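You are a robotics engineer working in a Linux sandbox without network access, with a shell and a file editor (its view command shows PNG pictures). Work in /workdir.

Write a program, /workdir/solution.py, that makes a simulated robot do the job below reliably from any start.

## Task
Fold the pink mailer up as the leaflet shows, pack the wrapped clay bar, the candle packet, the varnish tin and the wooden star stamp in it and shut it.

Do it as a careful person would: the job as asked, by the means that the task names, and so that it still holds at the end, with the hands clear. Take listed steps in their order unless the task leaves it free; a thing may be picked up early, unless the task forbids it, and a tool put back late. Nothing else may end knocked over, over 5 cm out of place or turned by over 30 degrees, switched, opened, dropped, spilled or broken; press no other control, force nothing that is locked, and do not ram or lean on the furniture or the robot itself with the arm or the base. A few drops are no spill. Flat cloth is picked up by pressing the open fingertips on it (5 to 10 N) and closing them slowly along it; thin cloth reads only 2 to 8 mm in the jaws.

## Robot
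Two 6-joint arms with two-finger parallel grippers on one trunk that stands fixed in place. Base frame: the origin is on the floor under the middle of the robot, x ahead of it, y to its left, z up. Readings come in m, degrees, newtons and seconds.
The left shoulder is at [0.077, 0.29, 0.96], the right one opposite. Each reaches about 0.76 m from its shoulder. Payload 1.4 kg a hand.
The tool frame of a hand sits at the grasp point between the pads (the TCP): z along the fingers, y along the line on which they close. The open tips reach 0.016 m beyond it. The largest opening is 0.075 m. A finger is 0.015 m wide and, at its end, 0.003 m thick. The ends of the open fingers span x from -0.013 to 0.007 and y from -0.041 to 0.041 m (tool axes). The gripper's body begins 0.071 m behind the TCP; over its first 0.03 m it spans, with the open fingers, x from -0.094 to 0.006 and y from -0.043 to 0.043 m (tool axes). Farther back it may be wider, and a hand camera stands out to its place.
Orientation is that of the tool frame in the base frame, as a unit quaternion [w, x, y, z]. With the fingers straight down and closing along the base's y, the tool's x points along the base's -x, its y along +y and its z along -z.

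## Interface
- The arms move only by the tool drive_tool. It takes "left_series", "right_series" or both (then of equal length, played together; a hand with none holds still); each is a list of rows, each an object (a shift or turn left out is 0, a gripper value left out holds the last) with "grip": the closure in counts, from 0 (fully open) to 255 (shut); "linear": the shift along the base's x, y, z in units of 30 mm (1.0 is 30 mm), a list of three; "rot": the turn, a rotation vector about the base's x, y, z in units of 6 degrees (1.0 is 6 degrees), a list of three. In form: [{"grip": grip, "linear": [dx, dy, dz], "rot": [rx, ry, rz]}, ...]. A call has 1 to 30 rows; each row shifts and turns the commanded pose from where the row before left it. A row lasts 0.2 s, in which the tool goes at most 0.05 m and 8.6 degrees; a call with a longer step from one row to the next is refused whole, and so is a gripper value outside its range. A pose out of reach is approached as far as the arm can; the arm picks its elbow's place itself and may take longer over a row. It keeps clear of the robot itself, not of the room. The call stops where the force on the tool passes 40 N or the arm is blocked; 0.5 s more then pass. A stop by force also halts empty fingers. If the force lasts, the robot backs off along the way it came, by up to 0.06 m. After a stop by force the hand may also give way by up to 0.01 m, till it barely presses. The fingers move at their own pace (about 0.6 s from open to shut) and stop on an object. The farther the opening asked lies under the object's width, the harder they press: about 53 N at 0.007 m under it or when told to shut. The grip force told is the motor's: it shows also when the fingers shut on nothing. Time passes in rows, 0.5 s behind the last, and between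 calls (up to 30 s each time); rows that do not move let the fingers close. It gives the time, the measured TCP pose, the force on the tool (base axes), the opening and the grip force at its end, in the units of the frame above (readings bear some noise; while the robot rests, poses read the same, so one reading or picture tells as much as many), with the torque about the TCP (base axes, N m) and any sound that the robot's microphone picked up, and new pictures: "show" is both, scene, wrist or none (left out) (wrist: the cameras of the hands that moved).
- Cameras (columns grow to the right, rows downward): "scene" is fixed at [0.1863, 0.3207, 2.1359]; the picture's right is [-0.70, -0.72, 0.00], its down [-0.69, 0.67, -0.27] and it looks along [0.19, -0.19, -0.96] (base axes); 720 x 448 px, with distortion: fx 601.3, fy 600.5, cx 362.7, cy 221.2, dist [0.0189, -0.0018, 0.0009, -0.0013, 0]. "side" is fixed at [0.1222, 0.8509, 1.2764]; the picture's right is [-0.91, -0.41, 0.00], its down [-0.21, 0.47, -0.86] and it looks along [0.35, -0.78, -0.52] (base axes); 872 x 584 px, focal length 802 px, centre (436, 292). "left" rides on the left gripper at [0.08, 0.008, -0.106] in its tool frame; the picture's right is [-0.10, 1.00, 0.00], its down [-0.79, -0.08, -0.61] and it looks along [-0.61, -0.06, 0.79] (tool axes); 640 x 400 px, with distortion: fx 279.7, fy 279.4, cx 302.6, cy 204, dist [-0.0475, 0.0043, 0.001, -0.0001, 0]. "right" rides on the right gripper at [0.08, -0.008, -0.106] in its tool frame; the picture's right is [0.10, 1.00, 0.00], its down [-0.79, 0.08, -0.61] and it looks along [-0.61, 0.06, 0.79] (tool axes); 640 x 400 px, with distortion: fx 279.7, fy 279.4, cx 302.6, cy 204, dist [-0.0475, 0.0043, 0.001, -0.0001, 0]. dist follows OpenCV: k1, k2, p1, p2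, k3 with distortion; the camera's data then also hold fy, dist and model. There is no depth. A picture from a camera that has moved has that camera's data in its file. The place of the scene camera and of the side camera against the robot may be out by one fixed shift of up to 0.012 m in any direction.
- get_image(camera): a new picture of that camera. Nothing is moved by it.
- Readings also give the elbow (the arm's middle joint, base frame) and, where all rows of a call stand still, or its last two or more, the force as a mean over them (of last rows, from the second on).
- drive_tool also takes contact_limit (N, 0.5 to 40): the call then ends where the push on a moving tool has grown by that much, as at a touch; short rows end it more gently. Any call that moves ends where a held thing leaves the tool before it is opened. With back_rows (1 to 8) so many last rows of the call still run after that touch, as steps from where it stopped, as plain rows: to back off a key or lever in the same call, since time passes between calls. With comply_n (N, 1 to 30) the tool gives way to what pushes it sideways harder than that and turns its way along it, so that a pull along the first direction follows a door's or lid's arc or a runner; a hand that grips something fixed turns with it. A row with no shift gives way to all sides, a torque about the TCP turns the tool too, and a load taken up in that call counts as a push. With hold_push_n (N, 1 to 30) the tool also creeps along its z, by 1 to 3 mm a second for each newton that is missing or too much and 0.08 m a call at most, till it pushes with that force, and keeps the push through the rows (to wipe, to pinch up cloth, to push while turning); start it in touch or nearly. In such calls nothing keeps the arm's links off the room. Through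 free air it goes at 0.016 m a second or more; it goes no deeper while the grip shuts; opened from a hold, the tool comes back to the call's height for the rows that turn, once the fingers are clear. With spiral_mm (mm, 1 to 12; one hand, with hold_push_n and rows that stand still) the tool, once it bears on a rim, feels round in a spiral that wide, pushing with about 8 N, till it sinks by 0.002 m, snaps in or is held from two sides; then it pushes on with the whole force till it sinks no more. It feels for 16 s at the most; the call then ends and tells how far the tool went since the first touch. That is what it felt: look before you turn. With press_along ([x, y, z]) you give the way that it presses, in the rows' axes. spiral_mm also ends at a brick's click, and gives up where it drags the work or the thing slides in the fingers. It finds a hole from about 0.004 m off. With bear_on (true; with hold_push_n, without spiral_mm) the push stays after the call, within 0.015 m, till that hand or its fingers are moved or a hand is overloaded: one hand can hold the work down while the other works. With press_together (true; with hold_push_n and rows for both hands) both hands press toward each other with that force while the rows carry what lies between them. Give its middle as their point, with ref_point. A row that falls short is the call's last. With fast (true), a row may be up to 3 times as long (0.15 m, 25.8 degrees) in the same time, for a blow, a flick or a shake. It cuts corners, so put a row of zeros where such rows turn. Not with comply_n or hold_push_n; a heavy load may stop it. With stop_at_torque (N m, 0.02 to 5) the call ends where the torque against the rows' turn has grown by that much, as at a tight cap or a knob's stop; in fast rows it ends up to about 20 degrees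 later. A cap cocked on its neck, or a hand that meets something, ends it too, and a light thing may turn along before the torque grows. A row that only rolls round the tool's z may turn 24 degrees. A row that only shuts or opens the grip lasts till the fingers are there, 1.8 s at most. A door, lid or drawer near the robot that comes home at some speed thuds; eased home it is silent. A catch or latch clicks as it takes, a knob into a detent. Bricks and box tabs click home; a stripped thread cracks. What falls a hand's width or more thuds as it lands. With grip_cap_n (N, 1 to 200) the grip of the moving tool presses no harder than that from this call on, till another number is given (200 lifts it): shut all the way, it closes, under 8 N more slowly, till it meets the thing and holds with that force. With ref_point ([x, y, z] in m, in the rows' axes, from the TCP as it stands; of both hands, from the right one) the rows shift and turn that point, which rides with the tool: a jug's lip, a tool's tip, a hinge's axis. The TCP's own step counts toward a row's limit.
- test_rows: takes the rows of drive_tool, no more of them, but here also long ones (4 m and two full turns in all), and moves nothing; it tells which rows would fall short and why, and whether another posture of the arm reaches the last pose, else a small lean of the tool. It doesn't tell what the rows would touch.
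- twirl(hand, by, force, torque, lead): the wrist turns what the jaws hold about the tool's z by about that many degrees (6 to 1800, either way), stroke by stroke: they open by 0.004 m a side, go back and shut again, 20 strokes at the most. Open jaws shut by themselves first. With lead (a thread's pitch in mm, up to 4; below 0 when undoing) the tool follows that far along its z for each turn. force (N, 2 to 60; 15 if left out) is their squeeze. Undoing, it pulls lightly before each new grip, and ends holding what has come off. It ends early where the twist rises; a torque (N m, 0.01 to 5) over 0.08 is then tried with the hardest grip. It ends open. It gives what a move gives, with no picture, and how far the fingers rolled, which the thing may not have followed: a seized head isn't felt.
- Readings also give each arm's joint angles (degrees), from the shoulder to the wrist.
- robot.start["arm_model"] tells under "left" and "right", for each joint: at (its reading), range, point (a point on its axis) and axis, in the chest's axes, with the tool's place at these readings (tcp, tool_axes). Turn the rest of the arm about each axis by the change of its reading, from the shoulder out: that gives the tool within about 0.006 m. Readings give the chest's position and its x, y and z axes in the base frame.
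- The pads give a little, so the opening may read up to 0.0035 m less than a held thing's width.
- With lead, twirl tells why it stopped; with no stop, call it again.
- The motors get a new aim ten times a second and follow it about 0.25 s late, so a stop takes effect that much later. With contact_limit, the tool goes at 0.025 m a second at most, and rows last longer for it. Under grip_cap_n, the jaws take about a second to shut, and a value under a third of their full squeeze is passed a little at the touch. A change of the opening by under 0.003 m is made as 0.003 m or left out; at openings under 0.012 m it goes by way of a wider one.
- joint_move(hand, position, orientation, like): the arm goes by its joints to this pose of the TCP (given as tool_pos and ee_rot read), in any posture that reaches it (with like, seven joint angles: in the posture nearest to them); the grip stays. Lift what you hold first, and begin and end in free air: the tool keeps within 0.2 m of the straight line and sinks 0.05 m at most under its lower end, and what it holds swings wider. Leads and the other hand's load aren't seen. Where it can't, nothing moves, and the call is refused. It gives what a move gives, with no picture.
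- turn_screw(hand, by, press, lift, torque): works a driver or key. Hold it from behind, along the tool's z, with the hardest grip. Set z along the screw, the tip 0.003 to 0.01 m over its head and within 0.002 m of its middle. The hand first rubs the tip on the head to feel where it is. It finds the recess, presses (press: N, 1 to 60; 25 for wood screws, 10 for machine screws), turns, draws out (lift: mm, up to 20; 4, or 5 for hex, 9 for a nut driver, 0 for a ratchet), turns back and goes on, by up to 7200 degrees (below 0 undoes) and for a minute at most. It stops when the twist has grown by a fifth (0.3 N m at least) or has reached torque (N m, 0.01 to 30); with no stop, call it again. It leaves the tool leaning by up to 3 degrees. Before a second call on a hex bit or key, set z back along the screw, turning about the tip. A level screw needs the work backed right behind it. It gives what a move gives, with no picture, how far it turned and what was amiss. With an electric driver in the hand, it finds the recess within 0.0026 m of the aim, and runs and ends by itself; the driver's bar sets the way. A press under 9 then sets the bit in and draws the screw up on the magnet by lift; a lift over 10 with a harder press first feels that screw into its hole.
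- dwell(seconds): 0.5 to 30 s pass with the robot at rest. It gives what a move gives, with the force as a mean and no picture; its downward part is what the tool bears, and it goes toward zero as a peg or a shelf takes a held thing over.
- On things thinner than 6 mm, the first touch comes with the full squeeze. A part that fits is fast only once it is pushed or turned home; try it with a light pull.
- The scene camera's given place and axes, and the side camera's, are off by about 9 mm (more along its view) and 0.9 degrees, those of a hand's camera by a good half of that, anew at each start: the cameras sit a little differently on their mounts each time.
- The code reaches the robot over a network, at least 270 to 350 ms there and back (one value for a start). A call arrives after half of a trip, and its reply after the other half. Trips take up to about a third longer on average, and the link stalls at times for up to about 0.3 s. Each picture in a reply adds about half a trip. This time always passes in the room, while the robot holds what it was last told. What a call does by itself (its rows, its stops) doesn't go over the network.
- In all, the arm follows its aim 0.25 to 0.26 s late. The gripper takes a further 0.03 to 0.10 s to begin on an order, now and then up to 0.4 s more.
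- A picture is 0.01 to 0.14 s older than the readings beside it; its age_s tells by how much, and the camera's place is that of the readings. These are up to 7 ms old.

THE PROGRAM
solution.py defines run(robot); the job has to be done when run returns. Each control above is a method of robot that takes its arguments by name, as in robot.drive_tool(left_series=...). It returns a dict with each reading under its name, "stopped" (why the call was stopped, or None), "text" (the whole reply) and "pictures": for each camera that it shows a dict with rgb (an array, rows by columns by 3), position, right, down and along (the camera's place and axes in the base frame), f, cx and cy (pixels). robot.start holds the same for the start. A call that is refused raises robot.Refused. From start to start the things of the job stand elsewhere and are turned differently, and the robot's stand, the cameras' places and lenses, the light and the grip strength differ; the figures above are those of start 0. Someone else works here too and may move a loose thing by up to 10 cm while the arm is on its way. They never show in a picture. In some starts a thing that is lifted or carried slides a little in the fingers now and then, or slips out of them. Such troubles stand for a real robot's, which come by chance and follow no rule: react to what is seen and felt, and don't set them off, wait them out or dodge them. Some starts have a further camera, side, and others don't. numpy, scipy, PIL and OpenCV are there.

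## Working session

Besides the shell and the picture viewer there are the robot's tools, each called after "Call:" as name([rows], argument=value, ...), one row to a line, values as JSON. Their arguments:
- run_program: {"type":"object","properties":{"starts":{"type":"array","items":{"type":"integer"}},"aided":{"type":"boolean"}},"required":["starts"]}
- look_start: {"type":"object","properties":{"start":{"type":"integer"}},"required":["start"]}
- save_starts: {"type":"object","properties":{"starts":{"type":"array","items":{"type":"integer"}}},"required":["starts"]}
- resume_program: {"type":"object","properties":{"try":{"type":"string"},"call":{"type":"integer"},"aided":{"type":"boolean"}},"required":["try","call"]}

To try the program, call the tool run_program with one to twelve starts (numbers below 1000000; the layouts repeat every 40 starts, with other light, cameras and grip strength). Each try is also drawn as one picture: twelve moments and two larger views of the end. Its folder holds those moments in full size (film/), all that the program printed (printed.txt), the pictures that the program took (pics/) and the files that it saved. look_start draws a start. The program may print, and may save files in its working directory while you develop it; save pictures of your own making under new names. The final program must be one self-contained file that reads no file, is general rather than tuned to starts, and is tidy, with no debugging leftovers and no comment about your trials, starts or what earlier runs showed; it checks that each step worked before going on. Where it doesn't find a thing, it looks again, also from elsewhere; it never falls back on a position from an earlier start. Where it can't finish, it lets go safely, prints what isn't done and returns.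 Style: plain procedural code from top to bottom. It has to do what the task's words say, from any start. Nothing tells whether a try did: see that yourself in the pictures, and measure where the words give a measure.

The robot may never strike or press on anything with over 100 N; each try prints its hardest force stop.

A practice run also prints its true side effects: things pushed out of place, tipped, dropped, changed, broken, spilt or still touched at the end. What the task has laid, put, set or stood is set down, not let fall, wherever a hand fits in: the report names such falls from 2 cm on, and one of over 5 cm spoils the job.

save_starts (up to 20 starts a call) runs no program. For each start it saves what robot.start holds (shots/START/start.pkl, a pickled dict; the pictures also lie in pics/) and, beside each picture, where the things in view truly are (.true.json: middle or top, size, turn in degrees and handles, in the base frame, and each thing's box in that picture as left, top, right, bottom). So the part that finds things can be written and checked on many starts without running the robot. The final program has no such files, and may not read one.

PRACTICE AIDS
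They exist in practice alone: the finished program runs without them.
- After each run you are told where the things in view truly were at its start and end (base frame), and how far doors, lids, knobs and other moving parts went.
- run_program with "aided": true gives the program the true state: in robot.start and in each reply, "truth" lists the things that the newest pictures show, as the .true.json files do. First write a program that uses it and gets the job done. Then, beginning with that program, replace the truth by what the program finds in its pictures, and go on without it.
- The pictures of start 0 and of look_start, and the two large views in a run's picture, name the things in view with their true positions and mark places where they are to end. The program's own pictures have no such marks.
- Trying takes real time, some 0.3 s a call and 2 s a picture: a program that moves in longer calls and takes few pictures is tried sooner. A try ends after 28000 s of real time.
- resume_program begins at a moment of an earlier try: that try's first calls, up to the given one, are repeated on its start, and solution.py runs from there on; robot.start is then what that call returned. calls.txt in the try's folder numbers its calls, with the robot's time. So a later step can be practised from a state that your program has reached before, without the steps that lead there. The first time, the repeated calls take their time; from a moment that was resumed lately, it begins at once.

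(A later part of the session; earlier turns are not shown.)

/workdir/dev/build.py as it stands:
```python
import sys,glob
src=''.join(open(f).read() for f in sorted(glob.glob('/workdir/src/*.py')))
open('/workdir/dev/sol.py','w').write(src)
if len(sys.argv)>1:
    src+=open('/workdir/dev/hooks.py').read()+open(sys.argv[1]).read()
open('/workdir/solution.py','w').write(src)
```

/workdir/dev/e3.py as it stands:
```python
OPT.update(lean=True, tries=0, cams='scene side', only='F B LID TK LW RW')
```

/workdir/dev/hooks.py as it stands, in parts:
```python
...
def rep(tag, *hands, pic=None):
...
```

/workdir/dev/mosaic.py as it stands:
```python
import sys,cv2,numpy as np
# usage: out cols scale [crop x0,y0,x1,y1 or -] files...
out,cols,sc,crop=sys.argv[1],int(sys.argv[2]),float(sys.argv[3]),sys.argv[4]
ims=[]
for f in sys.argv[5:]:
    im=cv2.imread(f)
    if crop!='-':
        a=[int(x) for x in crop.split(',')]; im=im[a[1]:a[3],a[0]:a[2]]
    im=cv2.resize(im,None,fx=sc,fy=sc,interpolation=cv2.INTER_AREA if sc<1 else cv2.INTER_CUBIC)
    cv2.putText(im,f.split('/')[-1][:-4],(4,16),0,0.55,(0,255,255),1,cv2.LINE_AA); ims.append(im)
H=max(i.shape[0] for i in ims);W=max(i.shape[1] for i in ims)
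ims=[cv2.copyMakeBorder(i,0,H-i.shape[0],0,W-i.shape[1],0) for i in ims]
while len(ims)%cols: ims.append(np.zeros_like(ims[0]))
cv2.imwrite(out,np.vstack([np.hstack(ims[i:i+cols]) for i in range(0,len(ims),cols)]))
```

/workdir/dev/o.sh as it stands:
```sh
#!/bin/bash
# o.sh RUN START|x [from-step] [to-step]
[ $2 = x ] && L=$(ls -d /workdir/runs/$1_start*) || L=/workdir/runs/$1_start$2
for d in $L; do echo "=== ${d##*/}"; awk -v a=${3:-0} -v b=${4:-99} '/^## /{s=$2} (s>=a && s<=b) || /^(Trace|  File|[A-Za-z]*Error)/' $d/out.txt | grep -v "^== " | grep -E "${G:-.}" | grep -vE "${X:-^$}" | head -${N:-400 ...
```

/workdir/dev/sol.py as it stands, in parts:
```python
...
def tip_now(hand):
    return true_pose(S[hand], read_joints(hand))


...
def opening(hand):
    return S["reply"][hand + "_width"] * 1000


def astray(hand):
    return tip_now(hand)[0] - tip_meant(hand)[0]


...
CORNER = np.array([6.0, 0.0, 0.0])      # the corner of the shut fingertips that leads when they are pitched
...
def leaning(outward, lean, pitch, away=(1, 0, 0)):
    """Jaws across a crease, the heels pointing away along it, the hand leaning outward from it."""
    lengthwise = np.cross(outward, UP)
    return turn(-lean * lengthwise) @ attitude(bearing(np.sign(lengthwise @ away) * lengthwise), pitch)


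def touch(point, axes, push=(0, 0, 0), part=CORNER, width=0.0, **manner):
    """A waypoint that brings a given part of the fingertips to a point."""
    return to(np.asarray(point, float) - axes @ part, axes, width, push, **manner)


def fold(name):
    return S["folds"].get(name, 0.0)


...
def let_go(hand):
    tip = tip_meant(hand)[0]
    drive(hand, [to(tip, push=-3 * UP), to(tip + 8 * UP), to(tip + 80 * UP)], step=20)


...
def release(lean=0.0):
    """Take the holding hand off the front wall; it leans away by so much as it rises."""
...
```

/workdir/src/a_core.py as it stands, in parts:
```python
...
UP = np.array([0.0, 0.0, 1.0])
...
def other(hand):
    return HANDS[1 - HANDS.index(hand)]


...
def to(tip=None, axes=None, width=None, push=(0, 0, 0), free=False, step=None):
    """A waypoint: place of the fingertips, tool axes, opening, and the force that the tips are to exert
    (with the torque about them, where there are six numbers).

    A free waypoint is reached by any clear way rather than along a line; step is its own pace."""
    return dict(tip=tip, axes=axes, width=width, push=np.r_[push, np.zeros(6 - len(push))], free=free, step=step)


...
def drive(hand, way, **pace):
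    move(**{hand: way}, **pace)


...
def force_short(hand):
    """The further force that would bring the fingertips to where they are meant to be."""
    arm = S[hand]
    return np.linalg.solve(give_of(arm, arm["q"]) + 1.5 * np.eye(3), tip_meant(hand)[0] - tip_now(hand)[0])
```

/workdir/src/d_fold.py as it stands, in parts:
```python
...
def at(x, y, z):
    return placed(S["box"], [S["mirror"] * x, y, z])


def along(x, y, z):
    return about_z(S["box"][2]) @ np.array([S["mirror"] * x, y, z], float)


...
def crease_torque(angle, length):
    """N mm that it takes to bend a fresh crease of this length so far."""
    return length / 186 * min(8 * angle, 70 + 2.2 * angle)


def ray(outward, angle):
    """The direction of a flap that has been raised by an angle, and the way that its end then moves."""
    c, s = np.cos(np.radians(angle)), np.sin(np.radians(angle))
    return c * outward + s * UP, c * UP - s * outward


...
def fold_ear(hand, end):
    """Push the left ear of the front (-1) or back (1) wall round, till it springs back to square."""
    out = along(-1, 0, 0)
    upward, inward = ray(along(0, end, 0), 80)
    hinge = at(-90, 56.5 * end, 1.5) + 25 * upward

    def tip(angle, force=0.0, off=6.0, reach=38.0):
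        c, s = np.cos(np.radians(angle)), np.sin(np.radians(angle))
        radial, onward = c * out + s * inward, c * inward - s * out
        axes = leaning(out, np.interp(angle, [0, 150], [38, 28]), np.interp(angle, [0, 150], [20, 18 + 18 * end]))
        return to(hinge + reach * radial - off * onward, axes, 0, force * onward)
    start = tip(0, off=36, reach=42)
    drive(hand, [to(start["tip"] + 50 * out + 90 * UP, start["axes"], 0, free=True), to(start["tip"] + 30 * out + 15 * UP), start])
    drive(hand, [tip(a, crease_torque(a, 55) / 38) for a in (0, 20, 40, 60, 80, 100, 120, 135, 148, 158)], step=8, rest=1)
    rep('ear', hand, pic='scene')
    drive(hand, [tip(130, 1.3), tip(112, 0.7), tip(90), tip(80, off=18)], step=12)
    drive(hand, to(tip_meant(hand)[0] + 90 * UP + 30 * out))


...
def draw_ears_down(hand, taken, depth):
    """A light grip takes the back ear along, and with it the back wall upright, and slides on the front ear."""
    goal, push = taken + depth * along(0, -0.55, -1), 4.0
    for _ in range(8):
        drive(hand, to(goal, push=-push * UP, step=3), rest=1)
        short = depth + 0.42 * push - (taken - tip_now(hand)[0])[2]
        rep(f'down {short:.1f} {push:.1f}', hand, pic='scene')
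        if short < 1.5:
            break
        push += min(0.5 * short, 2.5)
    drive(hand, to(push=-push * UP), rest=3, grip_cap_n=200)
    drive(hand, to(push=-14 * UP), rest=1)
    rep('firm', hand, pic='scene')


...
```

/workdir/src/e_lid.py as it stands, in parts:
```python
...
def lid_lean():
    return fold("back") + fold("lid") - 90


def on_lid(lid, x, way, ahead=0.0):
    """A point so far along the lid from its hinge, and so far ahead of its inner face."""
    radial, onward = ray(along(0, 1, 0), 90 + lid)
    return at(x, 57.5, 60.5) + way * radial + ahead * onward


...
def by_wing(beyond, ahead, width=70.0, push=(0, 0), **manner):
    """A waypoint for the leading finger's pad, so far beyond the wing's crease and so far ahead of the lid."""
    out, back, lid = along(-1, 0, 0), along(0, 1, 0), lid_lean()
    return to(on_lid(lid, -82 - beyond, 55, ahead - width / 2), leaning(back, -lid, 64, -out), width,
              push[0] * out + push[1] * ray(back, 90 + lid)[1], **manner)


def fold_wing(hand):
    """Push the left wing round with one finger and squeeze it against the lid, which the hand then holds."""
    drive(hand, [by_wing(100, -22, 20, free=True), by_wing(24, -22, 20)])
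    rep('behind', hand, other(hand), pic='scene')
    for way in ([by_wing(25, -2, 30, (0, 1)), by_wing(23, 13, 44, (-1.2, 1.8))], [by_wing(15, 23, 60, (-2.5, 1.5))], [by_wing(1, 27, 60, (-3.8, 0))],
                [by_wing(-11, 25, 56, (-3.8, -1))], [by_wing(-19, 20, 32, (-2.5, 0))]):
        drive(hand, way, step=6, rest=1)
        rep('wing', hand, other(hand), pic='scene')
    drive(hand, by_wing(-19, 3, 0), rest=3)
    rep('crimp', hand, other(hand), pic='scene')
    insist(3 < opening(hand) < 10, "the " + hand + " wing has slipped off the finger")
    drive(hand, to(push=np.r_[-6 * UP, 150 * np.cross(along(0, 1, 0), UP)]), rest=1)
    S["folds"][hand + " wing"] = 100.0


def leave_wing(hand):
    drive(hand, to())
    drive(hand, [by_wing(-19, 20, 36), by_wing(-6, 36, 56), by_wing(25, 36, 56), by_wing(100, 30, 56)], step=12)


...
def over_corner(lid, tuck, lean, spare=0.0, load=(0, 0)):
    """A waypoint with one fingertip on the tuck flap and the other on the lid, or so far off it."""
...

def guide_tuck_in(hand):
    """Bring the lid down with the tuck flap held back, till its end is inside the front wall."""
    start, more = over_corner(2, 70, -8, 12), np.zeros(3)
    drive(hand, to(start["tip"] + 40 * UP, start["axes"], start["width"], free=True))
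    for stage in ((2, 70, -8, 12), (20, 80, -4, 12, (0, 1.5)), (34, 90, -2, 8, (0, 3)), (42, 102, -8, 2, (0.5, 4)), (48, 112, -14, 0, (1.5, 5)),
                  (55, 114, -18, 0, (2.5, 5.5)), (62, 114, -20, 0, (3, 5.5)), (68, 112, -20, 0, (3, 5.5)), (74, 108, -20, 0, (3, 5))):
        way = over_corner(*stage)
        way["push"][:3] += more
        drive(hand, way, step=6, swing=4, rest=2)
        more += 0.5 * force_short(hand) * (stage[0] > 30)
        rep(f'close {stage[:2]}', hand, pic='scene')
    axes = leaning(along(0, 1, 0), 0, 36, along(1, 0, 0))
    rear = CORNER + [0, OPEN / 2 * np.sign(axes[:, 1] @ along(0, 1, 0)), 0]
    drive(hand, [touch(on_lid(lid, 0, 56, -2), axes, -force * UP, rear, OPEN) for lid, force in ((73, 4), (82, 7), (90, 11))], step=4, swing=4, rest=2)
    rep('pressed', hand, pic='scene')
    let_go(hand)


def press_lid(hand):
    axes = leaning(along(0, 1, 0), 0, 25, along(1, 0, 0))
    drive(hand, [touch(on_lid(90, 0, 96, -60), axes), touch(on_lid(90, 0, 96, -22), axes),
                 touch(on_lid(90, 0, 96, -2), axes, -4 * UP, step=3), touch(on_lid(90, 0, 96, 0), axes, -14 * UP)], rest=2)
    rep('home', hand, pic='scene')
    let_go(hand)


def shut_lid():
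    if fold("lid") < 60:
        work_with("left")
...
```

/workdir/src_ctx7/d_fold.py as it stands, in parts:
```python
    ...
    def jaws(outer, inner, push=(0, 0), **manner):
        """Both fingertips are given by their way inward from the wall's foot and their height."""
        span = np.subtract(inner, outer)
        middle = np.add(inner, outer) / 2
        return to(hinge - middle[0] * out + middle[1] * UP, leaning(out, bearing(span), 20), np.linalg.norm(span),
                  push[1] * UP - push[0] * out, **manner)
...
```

```bash
cd /workdir && python3 - <<'E'
p='src/e_lid.py'; s=open(p).read()
a=s.index('    drive(hand, [by_wing(100, -22, 20, free=True)'); b=s.index("    rep('crimp'")
s=s[:a]+'''    drive(hand, [by_wing(100, -22, 20, free=True), by_wing(35, -22, 20)])
    rep('behind', hand, other(hand), pic='scene')
    more = np.zeros(3)
    for angle, width in ((8, 32), (30, 50), (52, 64), (75, 70), (98, 68), (118, 58), (135, 36)):
        c, s = np.cos(np.radians(angle)), np.sin(np.radians(angle))
        more = strive(hand, by_wing(35 * c + 2 * s, 35 * s - 3 * c - 1, width, crease_torque(angle, 90) / 35 * np.array([-s, c])), more)
        rep('wing', hand, other(hand), pic='scene')
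    drive(hand, by_wing(-21, 3, 0), rest=3)
'''+s[b:]
s=s.replace('''[by_wing(-19, 20, 36), by_wing(-6, 36, 56)''','''[by_wing(-21, 20, 36), by_wing(-6, 36, 56)''')
s=s.replace('''        way = over_corner(*stage)
        way["push"][:3] += more
        drive(hand, way, step=6, swing=4, rest=2)
        more += 0.5 * force_short(hand) * (stage[0] > 30)
''','''        more = strive(hand, over_corner(*stage), more) * (stage[0] > 30)
''')
open(p,'w').write(s)
p='src/a_core.py'; s=open(p).read()
s+='''

def strive(hand, way, more):
    """Go to a waypoint with some more force than it asks; gives what to add at the next one, by how far this falls short."""
    drive(hand, dict(way, push=way["push"] + np.r_[more, 0, 0, 0]), step=6, swing=4, rest=2)
    return more + 0.5 * force_short(hand)
'''
open(p,'w').write(s)
p='src/d_fold.py'; s=open(p).read()
s=s.replace('''    out = along(-1, 0, 0)
    upward, inward = ray(along(0, end, 0), 80)
    hinge = at(-90, 56.5 * end, 1.5) + 25 * upward

    def tip(angle, force=0.0, off=6.0, reach=38.0):
        c, s = np.cos(np.radians(angle)), np.sin(np.radians(angle))
''','''    out = along(-1, 0, 0)

    def tip(angle, force=0.0, off=6.0, reach=37.0):
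        upward, inward = ray(along(0, end, 0), np.interp(angle, [70, 150], [64, 54]) if end > 0 else 80)
        hinge = at(-90, 56.5 * end, 1.5) + 25 * upward
        c, s = np.cos(np.radians(angle)), np.sin(np.radians(angle))
''')
s=s.replace('''    for _ in range(8):
        drive(hand, to(goal, push=-push * UP, step=3), rest=1)''','''    for _ in range(5):
        drive(hand, to(goal, push=-push * UP, step=3), rest=1)''').replace("push += min(0.5 * short, 2.5)","push += 2")
s=s.replace("        rep(f'down {short:.1f} {push:.1f}', hand, pic='scene')\n","").replace("    rep('firm', hand, pic='scene')","    rep(f'firm {short:.1f} {push:.1f}', hand, pic='scene')")
open(p,'w').write(s)
E
python3 dev/build.py dev/e3.py
```

```text
(no output)
```

Call:
resume_program(try="074_start0", call=462, aided=true)

```text
start 0: the program ran to its end; ended at 1196 s after 150 calls; force stops 0; side effects: none; picture: runs/081_start0/film.png
truly, at the start (base frame, m): pink mailer middle [0.428, 0.015, 0.741], turned -51.0 degrees; wrapped clay bar middle [0.538, 0.466, 0.749], turned -46.0 degrees; pink mailer inside top [0.432, 0.018, 0.743], turned -51.0 degrees; candle packet middle [0.451, 0.301, 0.749], turned -18.0 degrees; varnish tin middle [0.582, -0.219, 0.749], turned -3.0 degrees; wooden star stamp middle [0.405, -0.34, 0.749], turned -125.0 degrees; pink mailer left wall top middle [0.33, 0.136, 0.741], turned to 0.0 degrees (shut 90.0, open 0.0); pink mailer left inner wall middle [0.309, 0.161, 0.741], turned to 0.0 degrees (shut 90.0, open 0.0); pink mailer left outer wall middle [0.351, 0.111, 0.741], turned to -0.0 degrees (shut 90.0, open 0.0); pink mailer left front ear middle [0.29, 0.051, 0.741], turned to -0.0 degrees (shut 90.0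, open 0.0); pink mailer left back ear middle [0.421, 0.158, 0.741], turned to 0.0 degrees (shut 90.0, open 0.0); pink mailer front wall middle [0.362, -0.039, 0.741], turned to 0.0 degrees (shut 90.0, open 0.0); pink mailer back wall middle [0.495, 0.07, 0.741], turned to -0.0 degrees (shut 90.0, open 0.0); pink mailer left lid wing middle [0.495, 0.204, 0.741], turned to 0.0 degrees (shut 90.0, open 0.0); pink mailer right front ear middle [0.436, -0.127, 0.741], turned to -0.0 degrees (shut 90.0, open 0.0); pink mailer lid middle [0.56, 0.123, 0.741], turned to -0.0 degrees (shut 90.0, open 0.0)
truly, at the end (base frame, m): pink mailer middle [0.458, 0.032, 0.741], turned -65.0 degrees; wrapped clay bar middle [0.461, 0.068, 0.752], turned -65.0 degrees; pink mailer inside top [0.461, 0.033, 0.743], turned -65.0 degrees; candle packet middle [0.42, 0.051, 0.752], turned 109.0 degrees; varnish tin middle [0.496, -0.003, 0.752], turned 60.0 degrees; wooden star stamp middle [0.447, -0.024, 0.752], turned -65.0 degrees; pink mailer tuck flap middle [0.427, 0.017, 0.88], turned to 70.8 degrees (shut 90.0, open 0.0); pink mailer right lid wing middle [0.496, -0.037, 0.832], turned to 100.2 degrees (shut 90.0, open 0.0); pink mailer right wall top middle [0.496, -0.05, 0.801], turned to 83.4 degrees (shut 90.0, open 0.0); pink mailer right front ear middle [0.467, -0.063, 0.769], turned to 89.5 degrees (shut 90.0, open 0.0); pink mailer front wall middle [0.407, 0.008, 0.771], turned to 90.4 degrees (shut 90.0, open 0.0); pink mailer lid middle [0.479, 0.042, 0.844], turned to 37.3 degrees (shut 90.0, open 0.0); pink mailer right inner wall middle [0.494, -0.047, 0.772], turned to 95.9 degrees (shut 90.0, open 0.0); pink mailer right outer wall middle [0.497, -0.053,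 0.771], turned to 89.6 degrees (shut 90.0, open 0.0); pink mailer left lid wing middle [0.431, 0.104, 0.832], turned to 103.1 degrees (shut 90.0, open 0.0); pink mailer left wall top middle [0.42, 0.113, 0.801], turned to 87.3 degrees (shut 90.0, open 0.0)
truly, parts that move: pink mailer left wall top turns from 90 (shut) to 0 (open) degrees: 0 at the start, 0 to 87.8 on the way, 87.3 at the end; pink mailer left inner wall turns from 90 (shut) to 0 (open) degrees: 0 at the start, 0 to 92 on the way, 92 at the end; pink mailer left outer wall turns from 90 (shut) to 0 (open) degrees: -0 at the start, -0 to 89.5 on the way, 89.5 at the end; pink mailer left front ear turns from 90 (shut) to 0 (open) degrees: -0 at the start, -0 to -0 on the way, -0 at the end; pink mailer left back ear turns from 90 (shut) to 0 (open) degrees: 0 at the start, 0 to 0 on the way, 0 at the end; pink mailer front wall turns from 90 (shut) to 0 (open) degrees: 0 at the start, 0 to 90.4 on the way, 90.4 at the end; pink mailer back wall turns from 90 (shut) to 0 (open) degrees: -0 at the start, -0 to 91.3 on the way, 90 at the end; pink mailer left lid wing turns from 90 (shut) to 0 (open) degrees: 0 at the start, 0 to 172 on the way, 103.1 at the end
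```

```bash
cd /workdir && W=190 dev/o.sh 081 0 | tail -n +8
```

```text
[482] lid |r [43 15 176] e[3 -1 -4] F[-4 3 -6] w2.2 |l [-53 -59 22] e[-3 -1 -3] F[0 -1 -9] w2.2 | dM[2 1 0] F=89 B=91 LID=3 TK=69
[488] inspect v33 err[0.2 0.2 -0.4] RT-15 RI-8 || [423.8 2.3 -90.3] LID=3 TK=69 LO=90 LT=88 LI=92 RO=90 RT=84 RI=96
[492] behind |l [-119 81 115] e[-2 -4 -2] F[2 2 -2] w20.2 |r [45 15 176] e[3 -1 -4] F[-1 -1 -5] w2.2 | dM[1 0 0] LID=3 TK=69
[495] wing |l [-118 68 114] e[-1 0 -2] F[1 0 -2] w32.0 |r [45 15 176] e[3 -1 -4] F[0 -1 -5] w2.2 | dM[1 0 0] LID=3 TK=69 LW=8
[498] wing |l [-117 68 115] e[-4 3 -1] F[3 -1 -2] w50.0 |r [44 14 176] e[2 -2 -4] F[-1 0 -5] w2.2 | dM[1 1 0] LID=3 TK=68 LW=17
[501] wing |l [-110 59 114] e[-5 -2 -2] F[5 0 -2] w64.1 |r [44 13 175] e[2 -3 -4] F[-2 1 -6] w2.2 | dM[2 2 0] B=91 LID=3 TK=68 LW=45
[504] wing |l [-91 52 116] e[2 -4 0] F[4 0 -1] w69.8 |r [44 13 175] e[2 -3 -4] F[-2 1 -6] w2.2 | dM[2 2 0] B=91 LID=4 TK=68 LW=82
[507] wing |l [-73 50 117] e[6 -3 2] F[4 1 -1] w67.0 |r [44 13 175] e[2 -3 -4] F[-2 1 -6] w2.2 | dM[2 2 0] B=91 LID=4 TK=68 LW=114
[510] wing |l [-63 55 120] e[5 4 5] F[4 3 -2] w58.0 |r [44 13 175] e[2 -3 -4] F[-2 1 -6] w2.2 | dM[2 2 0] B=91 LID=4 TK=68 LW=140
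[513] wing |l [-57 57 121] e[1 12 7] F[4 2 -2] w36.4 |r [45 15 176] e[3 -2 -4] F[-1 0 -6] w2.2 | dM[1 1 0] B=91 LID=4 TK=68 LW=162
[516] crimp |l [-60 48 118] e[1 -2 3] F[0 0 -1] w5.0 |r [45 15 176] e[3 -2 -4] F[-1 0 -5] w2.2 | dM[0 0 0] B=91 LID=3 TK=69 LW=172
[522] left tuck |r [195 50 196] e[1 15 6] F[2 -6 2] w30.2 |l [-61 52 116] e[0 -1 1] F[0 1 -6] w5.0 | dM[-1 -4 -2] F=90 B=91 LID=4 TK=68 LW=172
[526] behind |r [118 80 115] e[1 -5 -3] F[-2 2 -2] w20.2 |l [-61 52 116] e[0 -1 1] F[0 1 -6] w5.0 | dM[-1 -5 -2] B=91 LID=4 TK=68 LW=172
[529] wing |r [117 72 115] e[0 4 -2] F[-1 -1 -1] w32.0 |l [-61 52 116] e[1 -1 1] F[0 1 -6] w5.0 | dM[-1 -5 -2] LID=4 TK=68 LW=172 RW=13
[532] wing |r [115 69 116] e[2 5 -1] F[-2 -2 -2] w49.7 |l [-61 52 116] e[1 -1 1] F[0 1 -6] w5.0 | dM[-1 -4 -2] LID=4 TK=68 LW=172 RW=26
[535] wing |r [104 56 113] e[-1 -5 -3] F[-2 -2 -1] w63.7 |l [-61 51 115] e[1 -2 0] F[0 1 -6] w5.0 | dM[-1 -4 -2] LID=4 TK=68 LW=172 RW=59
[538] wing |r [90 51 115] e[-3 -6 -1] F[-4 0 -1] w69.5 |l [-61 51 115] e[1 -1 0] F[0 1 -6] w5.0 | dM[-1 -4 -2] LID=4 TK=68 LW=172 RW=81
[541] wing |r [74 52 119] e[-5 -1 4] F[-4 1 -2] w69.5 |l [-61 51 115] e[1 -2 0] F[0 1 -6] w5.0 | dM[-1 -4 -2] LID=4 TK=68 LW=172 RW=104
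[544] wing |r [65 56 119] e[-2 5 4] F[-4 2 -2] w57.6 |l [-61 52 116] e[1 -1 1] F[0 1 -6] w5.0 | dM[-1 -5 -3] LID=4 TK=68 LW=172 RW=124
[547] wing |r [61 60 121] e[3 14 6] F[-5 2 -3] w35.6 |l [-61 53 116] e[0 0 1] F[0 1 -6] w5.0 | dM[-2 -7 -4] LID=4 TK=68 LW=172 RW=141
[550] crimp |r [61 57 119] e[0 7 4] F[1 -2 0] w4.7 |l [-61 56 115] e[0 3 0] F[0 0 -6] w5.0 | dM[0 -10 -1] LID=6 TK=68 LW=172 RW=172
[558] shifted |r [189 3 115] e[1 1 0] F[0 0 1] w55.4 |l [-61 51 117] e[-1 -2 2] F[4 2 -9] w5.0 | dM[-1 -6 -3] B=91 LID=3 TK=68 LW=172 RW=100
[564] inspect v34 err[1.1 -0.8 -0.2] RFE-7 RT-15 RI-8 || [416.8 -1.7 -70.3] F=90 B=91 LID=-6 TK=68 LW=104 RFE=90 RO=90 RT=84 RI=96 RW=100
## 16 shut_lid
[569] prop |l [-2 94 13] e[-7 1 -4] F[2 0 -17] w64.8 | dM[1 1 0] B=91 LID=-6 LW=104 RW=100
[573] close (2, 70) |r [-2 45 186] e[3 0 -2] F[-1 1 -1] w42.8 | dM[1 1 0] B=91 LID=-5 TK=84 LW=104 RW=100
[576] close (20, 80) |r [-2 12 161] e[3 1 -4] F[-2 0 -2] w46.1 | dM[1 1 0] B=91 LID=13 TK=93 LW=104 RW=100
[579] close (34, 90) |r [-1 -1 139] e[4 6 -1] F[-2 1 -3] w46.1 | dM[1 1 0] F=90 B=91 LID=23 TK=105 LW=103 RW=100
[582] close (42, 102) |r [-1 -8 126] e[4 7 1] F[-2 3 -5] w41.0 | dM[1 1 0] F=90 B=91 LID=33 TK=114 LW=103 RW=100
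[585] close (48, 112) |r [-1 -11 118] e[3 8 5] F[-2 4 -6] w36.7 | dM[2 -4 0] F=90 B=91 LID=40 TK=116 LW=103 RW=100
[588] close (55, 114) |r [-2 -20 106] e[3 3 3] F[-3 4 -6] w39.2 | dM[2 -4 -1] F=90 B=91 LID=50 TK=111 LW=103 RW=100
[591] close (62, 114) |r [-2 -21 95] e[3 4 3] F[-4 5 -8] w42.1 | dM[2 -4 -1] F=90 B=91 LID=56 TK=115 LW=103 RW=100
[594] close (68, 112) |r [-3 -19 85] e[2 6 3] F[-3 5 -9] w47.5 | dM[1 -5 -1] F=90 B=91 LID=60 TK=116 LW=103 RW=100
[597] close (74, 108) |r [-4 -17 76] e[1 8 4] F[-3 4 -7] w54.7 | dM[1 -5 0] F=90 B=91 LID=64 TK=116 LW=103 RW=100
[600] pressed |r [-5 -7 73] e[-1 29 7] F[1 -3 -9] w74.9 | dM[2 -4 0] F=90 B=91 LID=56 TK=116 LW=103 RW=100
[604] home |r [15 -76 23] e[20 -38 -40] F[0 0 -6] w0.0 | dM[5 -4 -1] F=90 B=91 LID=81 TK=73 LW=103 RW=100
[610] inspect v35 err[0.3 0.2 -0.2] TK+22 RFE-9 RT-15 RI-8 || [455.9 25.1 -65.3] F=90 LID=37 TK=71 LT=87 LW=103 RFE=90 RO=90 RT=83 RI=96 RW=100 SUBST
Setback: the lid has not stayed shut
 at shut_lid:1954
[612] setback |l [-485 8 242] e[1 1 2] F[-1 -1 -2] w65.9 |r [87 -128 166] e[0 -1 -3] F[1 0 2] w74.9 | dM[0 0 0] F=90 LID=37 TK=71 LW=103 RW=100
stopped early
```

```bash
cd /workdir/runs/081_start0/pics && ls *side.png | tail -12 | tr '\n' ' ' && python3 ../../../dev/mosaic.py /workdir/tmp/m.png 3 1.5 300,130,620,400 $(ls *side.png | tail -9 | head -6); grep -n "def over_corner" -A70 /workdir/src_ctx7/*.py | grep -v '"""' | cut -d- -f3- | head -90
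```

```text
632_side.png 635_side.png 638_side.png 641_side.png 644_side.png 647_side.png 650_side.png 653_side.png 656_side.png 660_side.png 666_side.png 668_side.png /workdir/src_ctx7/e_lid.py:78:def over_corner(lid, tuck, lean, spare=0.0, load=(0, 0), **manner):
    back = along(0, 1, 0)
    (radial, onward), (flap, inward) = ray(back, 90 + lid), ray(back, 90 + lid + tuck)
    corner = on_lid(lid, 0, 109.5)
    axes = leaning(back, lean, 36, along(1, 0, 0))
    across = axes[:, 1] * np.sign(axes[:, 1] @ back)
    front = corner + 31 * flap - 2 * inward
    width = min(OPEN, (front - corner + 2 * onward) @ onward / -(across @ onward) + spare)
    return touch(front + across * width / 2, axes, load[0] * onward + load[1] * inward, width=width, **manner)


def shut_lid(hand):
    start = over_corner(2, 70, -8, 12)
    drive(hand, to(start["tip"] + 40 * UP, start["axes"], start["width"], free=True), step=45)
    more = np.zeros(3)
    for stage in ((2, 70, -8, 12), (20, 80, -4, 12, (0, 1.5)), (34, 90, -2, 8, (0, 3)), (42, 102, -8, 2, (0.5, 4)), (48, 112, -14, 0, (1.5, 5)), (55, 114, -18, 0, (2.5, 5.5)),
                  (62, 114, -20, 0, (3, 5.5)), (68, 112, -20, 0, (3, 5.5)), (74, 108, -20, 0, (3, 5))):
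        way = over_corner(*stage)
        way["push"][:3] += more
        drive(hand, way, step=6, swing=4, rest=2)
        more += 0.5 * force_short(hand) * (stage[0] > 30)
        rep(f'close {stage[:2]} {more}', hand, pic='side', save=f'k{D["n"]}')
    checkpoint('entered')
    axes = leaning(along(0, 1, 0), 0, 36, along(1, 0, 0))
    for lid, force in ((76, 4), (84, 5), (90, 6), (93, 9)):
        drive(hand, touch(on_lid(lid, 0, 85, -2), leaning(along(0, 1, 0), -20, 36, along(1, 0, 0)), -force * UP, CORNER + [0, 30 * np.sign(axes[:, 1] @ along(0, 1, 0)), 0], 60), step=5, rest=2)
        rep(f'press {lid}', hand, pic='side', save=f'k{D["n"]}')
    drive(hand, to(tip_meant(hand)[0] + 60 * UP), step=8)
    rep('free', hand, pic='side scene', save=f'k{D["n"]}')
```

View /workdir/tmp/m.png

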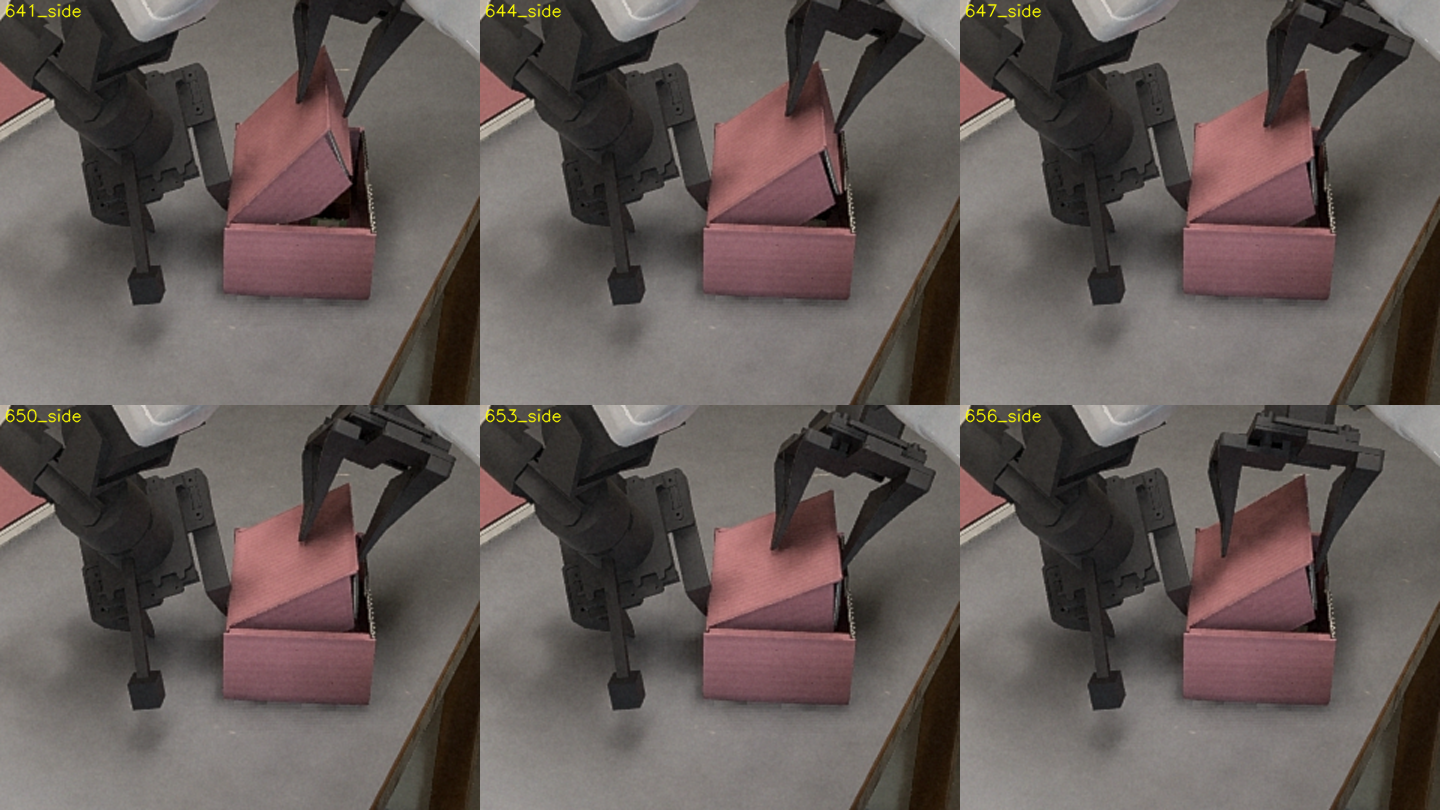

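```bash
cd /workdir
grep "^== 16" runs/081_start0/out.txt; python3 - <<'E'
p='/workdir/src/e_lid.py'; s=open(p).read()
a=s.index('def guide_tuck_in'); b=s.index('def press_lid')
s=s[:a]+'''def guide_tuck_in(hand):
    """Bring the lid down with the tuck flap held back, till its end is inside the front wall; then press on the lid alone."""
    lid = min(lid_lean() + 4, 40)
    start, more = over_corner(lid, fold("tuck"), np.interp(lid, [0, 34], [-8, -2]), 14), np.zeros(3)
    drive(hand, [to(start["tip"] + 45 * UP, start["axes"], start["width"], free=True), dict(start, step=8)])
    for stage in ((20, 80, -4, 12, (0, 1.5)), (34, 90, -2, 8, (0, 3)), (42, 102, -7, 2, (0.5, 4)), (48, 112, -12, 0, (1.5, 5)),
                  (55, 113, -18, 0, (2.5, 5.5)), (62, 113, -25, 0, (3.5, 5.5)), (68, 113, -30, 0, (4, 5.5)), *[(71, 113, -33, 0, (4, 5.5))] * 3):
        if stage[0] > lid:
            more = strive(hand, over_corner(*stage), more) * (stage[0] > 30)
            rep(f'close {stage[:2]} {more}', hand, pic='scene')
        if stage[0] > 70 and astray(hand)[2] < 3:
            break
    tip, axes = tip_now(hand)
    rear = np.sign(axes[:, 1] @ along(0, 1, 0)) * np.array([0, 0.5, 0])
    spot, width = tip + axes @ (CORNER + opening(hand) * rear), opening(hand)
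    way = np.linalg.norm((spot - on_lid(0, 0, 0)) @ np.c_[along(0, 1, 0), UP])

    def pressing(lid, lean, wider, force):
        return touch(spot + on_lid(lid, 0, way) - on_lid(71, 0, way), leaning(along(0, 1, 0), lean, 36, along(1, 0, 0)),
                     -force * UP, CORNER + (width + wider) * rear, width + wider)
    for stage in ((71, -33, 0, 8), (71, -27, 4, 8), (71, -20, 9, 8), (72, -12, 14, 8), (80, -4, 20, 9), (90, 0, 24, 13)):
        drive(hand, pressing(*stage), step=4, swing=4, rest=1)
        rep(f'press {stage}', hand, pic='scene')
    let_go(hand)
    rep('pressed', hand, pic='scene')


'''+s[b:]
open(p,'w').write(s)
E
python3 dev/build.py dev/e3.py
```

```text
== 16 call 565 clock 1127 cpu 6
```

Call:
resume_program(try="081_start0", call=565, aided=true)

```text
start 0: the program ran to its end; ended at 1211 s after 64 calls; force stops 0; side effects: none; picture: runs/082_start0/film.png
truly, at the start (base frame, m): pink mailer middle [0.428, 0.015, 0.741], turned -51.0 degrees; wrapped clay bar middle [0.538, 0.466, 0.749], turned -46.0 degrees; pink mailer inside top [0.432, 0.018, 0.743], turned -51.0 degrees; candle packet middle [0.451, 0.301, 0.749], turned -18.0 degrees; varnish tin middle [0.582, -0.219, 0.749], turned -3.0 degrees; wooden star stamp middle [0.405, -0.34, 0.749], turned -125.0 degrees; pink mailer left wall top middle [0.33, 0.136, 0.741], turned to 0.0 degrees (shut 90.0, open 0.0); pink mailer left inner wall middle [0.309, 0.161, 0.741], turned to 0.0 degrees (shut 90.0, open 0.0); pink mailer left outer wall middle [0.351, 0.111, 0.741], turned to -0.0 degrees (shut 90.0, open 0.0); pink mailer left front ear middle [0.29, 0.051, 0.741], turned to -0.0 degrees (shut 90.0, open 0.0); pink mailer left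 back ear middle [0.421, 0.158, 0.741], turned to 0.0 degrees (shut 90.0, open 0.0); pink mailer front wall middle [0.362, -0.039, 0.741], turned to 0.0 degrees (shut 90.0, open 0.0); pink mailer back wall middle [0.495, 0.07, 0.741], turned to -0.0 degrees (shut 90.0, open 0.0); pink mailer left lid wing middle [0.495, 0.204, 0.741], turned to 0.0 degrees (shut 90.0, open 0.0); pink mailer right front ear middle [0.436, -0.127, 0.741], turned to -0.0 degrees (shut 90.0, open 0.0); pink mailer lid middle [0.56, 0.123, 0.741], turned to -0.0 degrees (shut 90.0, open 0.0)
truly, at the end (base frame, m): pink mailer middle [0.422, 0.004, 0.741], turned -70.0 degrees; wrapped clay bar middle [0.428, 0.04, 0.752], turned -68.0 degrees; candle packet middle [0.388, 0.026, 0.752], turned 105.0 degrees; varnish tin middle [0.457, -0.033, 0.752], turned 55.0 degrees; wooden star stamp middle [0.409, -0.05, 0.752], turned -70.0 degrees; roller hand crank middle [0.494, 0.738, 0.761], turned -82.0 degrees
truly, parts that move: pink mailer left wall top turns from 90 (shut) to 0 (open) degrees: 0 at the start, 0 to 87.8 on the way, 87.4 at the end; pink mailer left inner wall turns from 90 (shut) to 0 (open) degrees: 0 at the start, 0 to 91.9 on the way, 91.9 at the end; pink mailer left outer wall turns from 90 (shut) to 0 (open) degrees: -0 at the start, -0 to 89.5 on the way, 89.5 at the end; pink mailer left front ear turns from 90 (shut) to 0 (open) degrees: -0 at the start, -0 to -0 on the way, -0 at the end; pink mailer left back ear turns from 90 (shut) to 0 (open) degrees: 0 at the start, 0 to 0 on the way, 0 at the end; pink mailer front wall turns from 90 (shut) to 0 (open) degrees: 0 at the start, 0 to 90 on the way, 89.4 at the end; pink mailer back wall turns from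 90 (shut) to 0 (open) degrees: -0 at the start, -0 to 91.3 on the way, 90.9 at the end; pink mailer left lid wing turns from 90 (shut) to 0 (open) degrees: 0 at the start, 0 to 172 on the way, 103.2 at the end
```

```bash
cd /workdir && W=190 dev/o.sh 082 0; head -3 runs/081_start0/calls.txt | cut -c1-150;  tail -3 runs/081_start0/calls.txt | cut -c1-150
```

```text
=== 082_start0
restored /workdir/runs/081_start0/ck_16_1127.1.pkl
## 16 shut_lid
[569] prop |l [-3 94 13] e[-7 2 -3] F[2 0 -17] w64.8 | dM[1 1 0] B=91 LID=-6 TK=68 LW=104 RW=100
[574] close (20, 80) [-0 0 0] |r [-3 12 162] e[1 0 -3] F[-1 0 -1] w43.9 | dM[1 1 0] B=91 LID=14 TK=91 LW=104 RW=100
[577] close (34, 90) [-0.3 -0 0.2] |r [-3 -2 139] e[2 5 -1] F[-1 1 -3] w47.2 | dM[1 1 0] F=90 B=91 LID=24 TK=104 LW=103 RW=100
[580] close (42, 102) [-0.9 -0 0.1] |r [-2 -6 127] e[3 10 3] F[-1 2 -5] w42.1 | dM[1 1 0] F=90 B=91 LID=30 TK=114 LW=103 RW=100
[583] close (48, 112) [-1.3 0.2 -0.4] |r [-2 -9 120] e[3 9 7] F[-2 3 -6] w37.8 | dM[2 -4 0] F=90 B=91 LID=37 TK=116 LW=103 RW=100
[586] close (55, 113) [-1.5 0.4 -0.8] |r [-2 -17 108] e[3 6 5] F[-2 4 -6] w37.8 | dM[2 -4 0] F=90 B=91 LID=47 TK=116 LW=103 RW=100
[589] close (62, 113) [-1.6 0.5 -0.5] |r [-2 -29 88] e[3 -2 -4] F[-2 4 -5] w37.8 | dM[1 -5 0] F=90 B=91 LID=63 TK=109 LW=103 RW=100
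[592] close (68, 113) [-1.7 0.6 -0.3] |r [-2 -31 80] e[3 -1 -4] F[-3 5 -6] w38.2 | dM[2 -4 0] F=90 B=91 LID=69 TK=108 LW=103 RW=100
[595] close (71, 113) [-1.9 0.6 0 ] |r [-2 -32 75] e[3 -1 -4] F[-3 5 -6] w38.2 | dM[2 -4 0] F=90 B=91 LID=72 TK=108 LW=103 RW=100
[598] press (71, -33, 0, 8) |r [4 -51 50] e[6 -19 -25] F[2 -2 -2] w38.2 | dM[-2 2 0] F=89 B=91 LID=91 TK=88 LW=103 RW=100
[601] press (71, -27, 4, 8) |r [4 -53 52] e[7 -18 -24] F[3 -4 3] w42.5 | dM[-2 1 0] F=89 B=91 LID=91 TK=88 LW=103 RW=100
[604] press (71, -20, 9, 8) |r [5 -56 53] e[8 -18 -24] F[3 -3 3] w47.5 | dM[-2 1 0] F=89 B=91 LID=91 TK=88 LW=103 RW=100
[607] press (72, -12, 14, 8) |r [6 -58 56] e[9 -17 -23] F[3 -2 4] w52.6 | dM[-1 0 0] F=89 B=91 LID=91 TK=88 LW=103 RW=100
[610] press (80, -4, 20, 9) |r [6 -59 59] e[8 -12 -13] F[1 0 -2] w58.3 | dM[-2 -1 0] F=89 B=91 LID=92 TK=88 LW=103 RW=100
[613] press (90, 0, 24, 13) |r [7 -60 59] e[9 -10 -3] F[-1 1 -10] w61.9 | dM[-2 -1 0] F=89 B=91 LID=92 TK=88 LW=103 RW=100
[616] pressed |r [-2 -43 141] e[1 7 0] F[1 -2 3] w62.3 | dM[-1 -3 0] F=89 B=91 LID=92 TK=88 LW=103 RW=100
[619] home |r [1 -47 56] e[6 -8 -7] F[-1 1 -17] w0.0 | dM[-1 -3 0] F=89 B=91 LID=92 TK=88 LW=103 RW=100
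[625] inspect v35 err[3.2 -0.5 0.4] RFE-9 RT-15 RI-8 || [419.8 -2.7 -70.3] F=89 B=91 LID=92 TK=88 LT=87 LW=103 RFE=90 RO=90 RT=84 RI=96 RW=100
The mailer is folded, packed and shut.
[629] END | dM[2 3 0] 
clock 1209.5 cpu 3.93803265
1 0.9 s joint_move
2 2.0 s joint_move
3 4.9 s drive_tool
610 1193.7 s get_image
611 1195.1 s get_image
612 1195.7 s get_image
```

```bash
cd /workdir/runs/082_start0/pics && python3 ../../../dev/mosaic.py /workdir/tmp/m.png 3 1.5 300,130,620,400 $(ls *side.png | sed -n '9,11p;13p;16p;$p')
```

```text
(no output)
```

View /workdir/tmp/m.png

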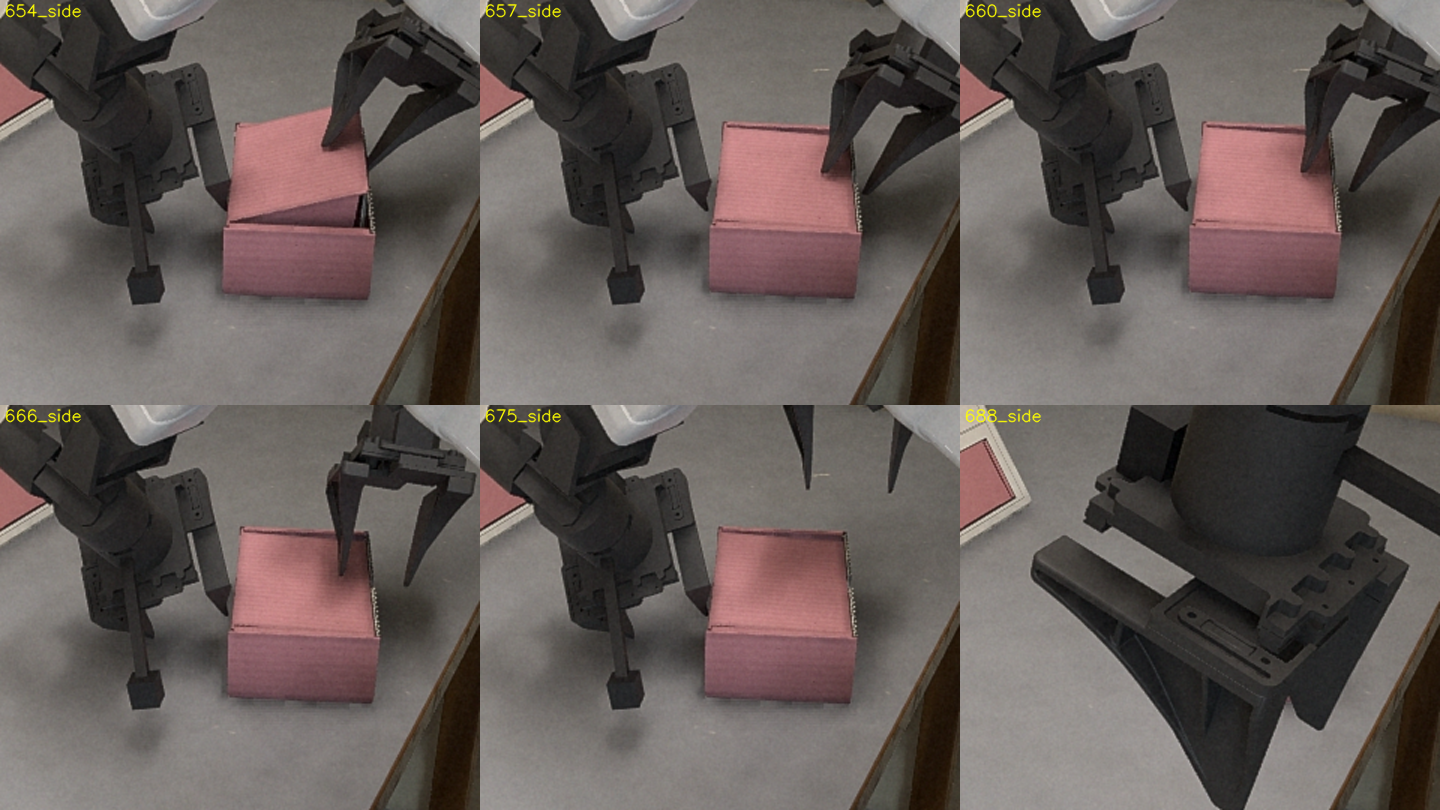

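```bash
cd /workdir
G=" ! |^## [56]" X="click" W=260 dev/o.sh 074 x | grep -v "^##" | cut -c1-250 | head -40; G="set|Setback|down|grip|item" W=160 dev/o.sh 074 0 1 4
```

```text
=== 074_start0
 ! 41 drive_tool stopped in row 2 (left hand): the force on the tool passed its limit at 40 N 
 ! 135 drive_tool the right forearm leant on something, up to 6 N
 ! 137 drive_tool the right forearm leant on something, up to 6 N
 ! 294 drive_tool stopped in row 8 (left hand): the held thing left the tool
 ! 392 drive_tool stopped in row 6 (left hand): the held thing left the tool
=== 074_start1
 ! 141 drive_tool the left forearm leant on something, up to 4 N
 ! 280 drive_tool the right forearm leant on something, up to 5 N
 ! 437 drive_tool stopped in row 8 (left hand): the held thing left the tool
=== 074_start12
 ! 336 drive_tool right hand out of reach, approached as far as the arm can: row 6 (row 6: the arm would meet the other arm; short by 0.025 m and 0.0 degrees)
 ! refused joint_move
 ! refused joint_move
 ! refused joint_move
 ! 392 drive_tool right hand out of reach, approached as far as the arm can: row 6 (row 6: the arm would meet the other arm; short by 0.021 m and 0.0 degrees)
 ! refused joint_move
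 ! refused joint_move
 ! refused joint_move
 ! 448 drive_tool right hand out of reach, approached as far as the arm can: row 6 (row 6: the arm would meet the other arm; short by 0.015 m and 0.0 degrees)
=== 074_start13
 ! 280 drive_tool left hand out of reach, approached as far as the arm can: row 6 (row 6: the arm would meet the other arm; short by 0.022 m and 0.0 degrees)
 ! refused joint_move
 ! refused joint_move
 ! refused joint_move
=== 074_start22
 ! 292 drive_tool stopped in row 8 (left hand): the held thing left the tool
 ! 310 drive_tool right hand out of reach, approached as far as the arm can: row 6 (row 6: the arm would meet the other arm; short by 0.03 m and 0.0 degrees)
 ! refused joint_move
 ! refused joint_move
 ! refused joint_move
=== 074_start35
 ! 285 drive_tool the left forearm leant on something, up to 8 N
 ! 383 drive_tool stopped in row 8 (right hand): the held thing left the tool
 ! 440 drive_tool stopped in row 8 (right hand): the held thing left the tool
 ! 460 drive_tool the left forearm leant on something, up to 7 N
=== 074_start5
 ! 125 drive_tool the left forearm leant on something, up to 6 N
 ! 127 drive_tool the left forearm leant on something, up to 6 N
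 ! 322 drive_tool the right forearm leant on something, up to 7 N
=== 074_start0
[34] item v1 candle packet left [450.7 295.9 -19 ] err[-1 1.3 -0.5]
[36] down |l [-209 199 7] e[-2 1 -1] F[1 0 -7] w58.0 | 
[38] grip |l [-210 196 5] e[-3 -1 -3] F[1 0 -5] w29.5 | 
[40] set |l [-329 212 5] e[-1 -3 1] F[0 2 -11] w29.5 | 
Setback: a move was cut short: stopped in row 2 (left hand): the force on the tool passed its limit at 40 N 
 at clear_away:1937>park:1247>set_down:1219
[42] setback |l [-329 212 3] e[0 0 0] F[-1 2 -8] w40.7 |r [270 -427 244] e[0 0 0] F[0 0 0] w74.9 | dM[0 0 0] 
[58] item v3 varnish tin right [573.9 -230.4 -28.6] err[-4.5 -3.9 0 ]
[60] down |r [282 -31 10] e[0 1 3] F[1 1 -5] w67.0 | 
[62] grip |r [283 -33 7] e[1 0 0] F[1 0 -3] w38.2 | 
[64] set |r [358 -205 7] e[-2 -3 1] F[1 2 -7] w38.2 | 
[67] item v4 varnish tin right [491.8 -399.5 -33.9] err[-2.2 0.3 0 ]
```

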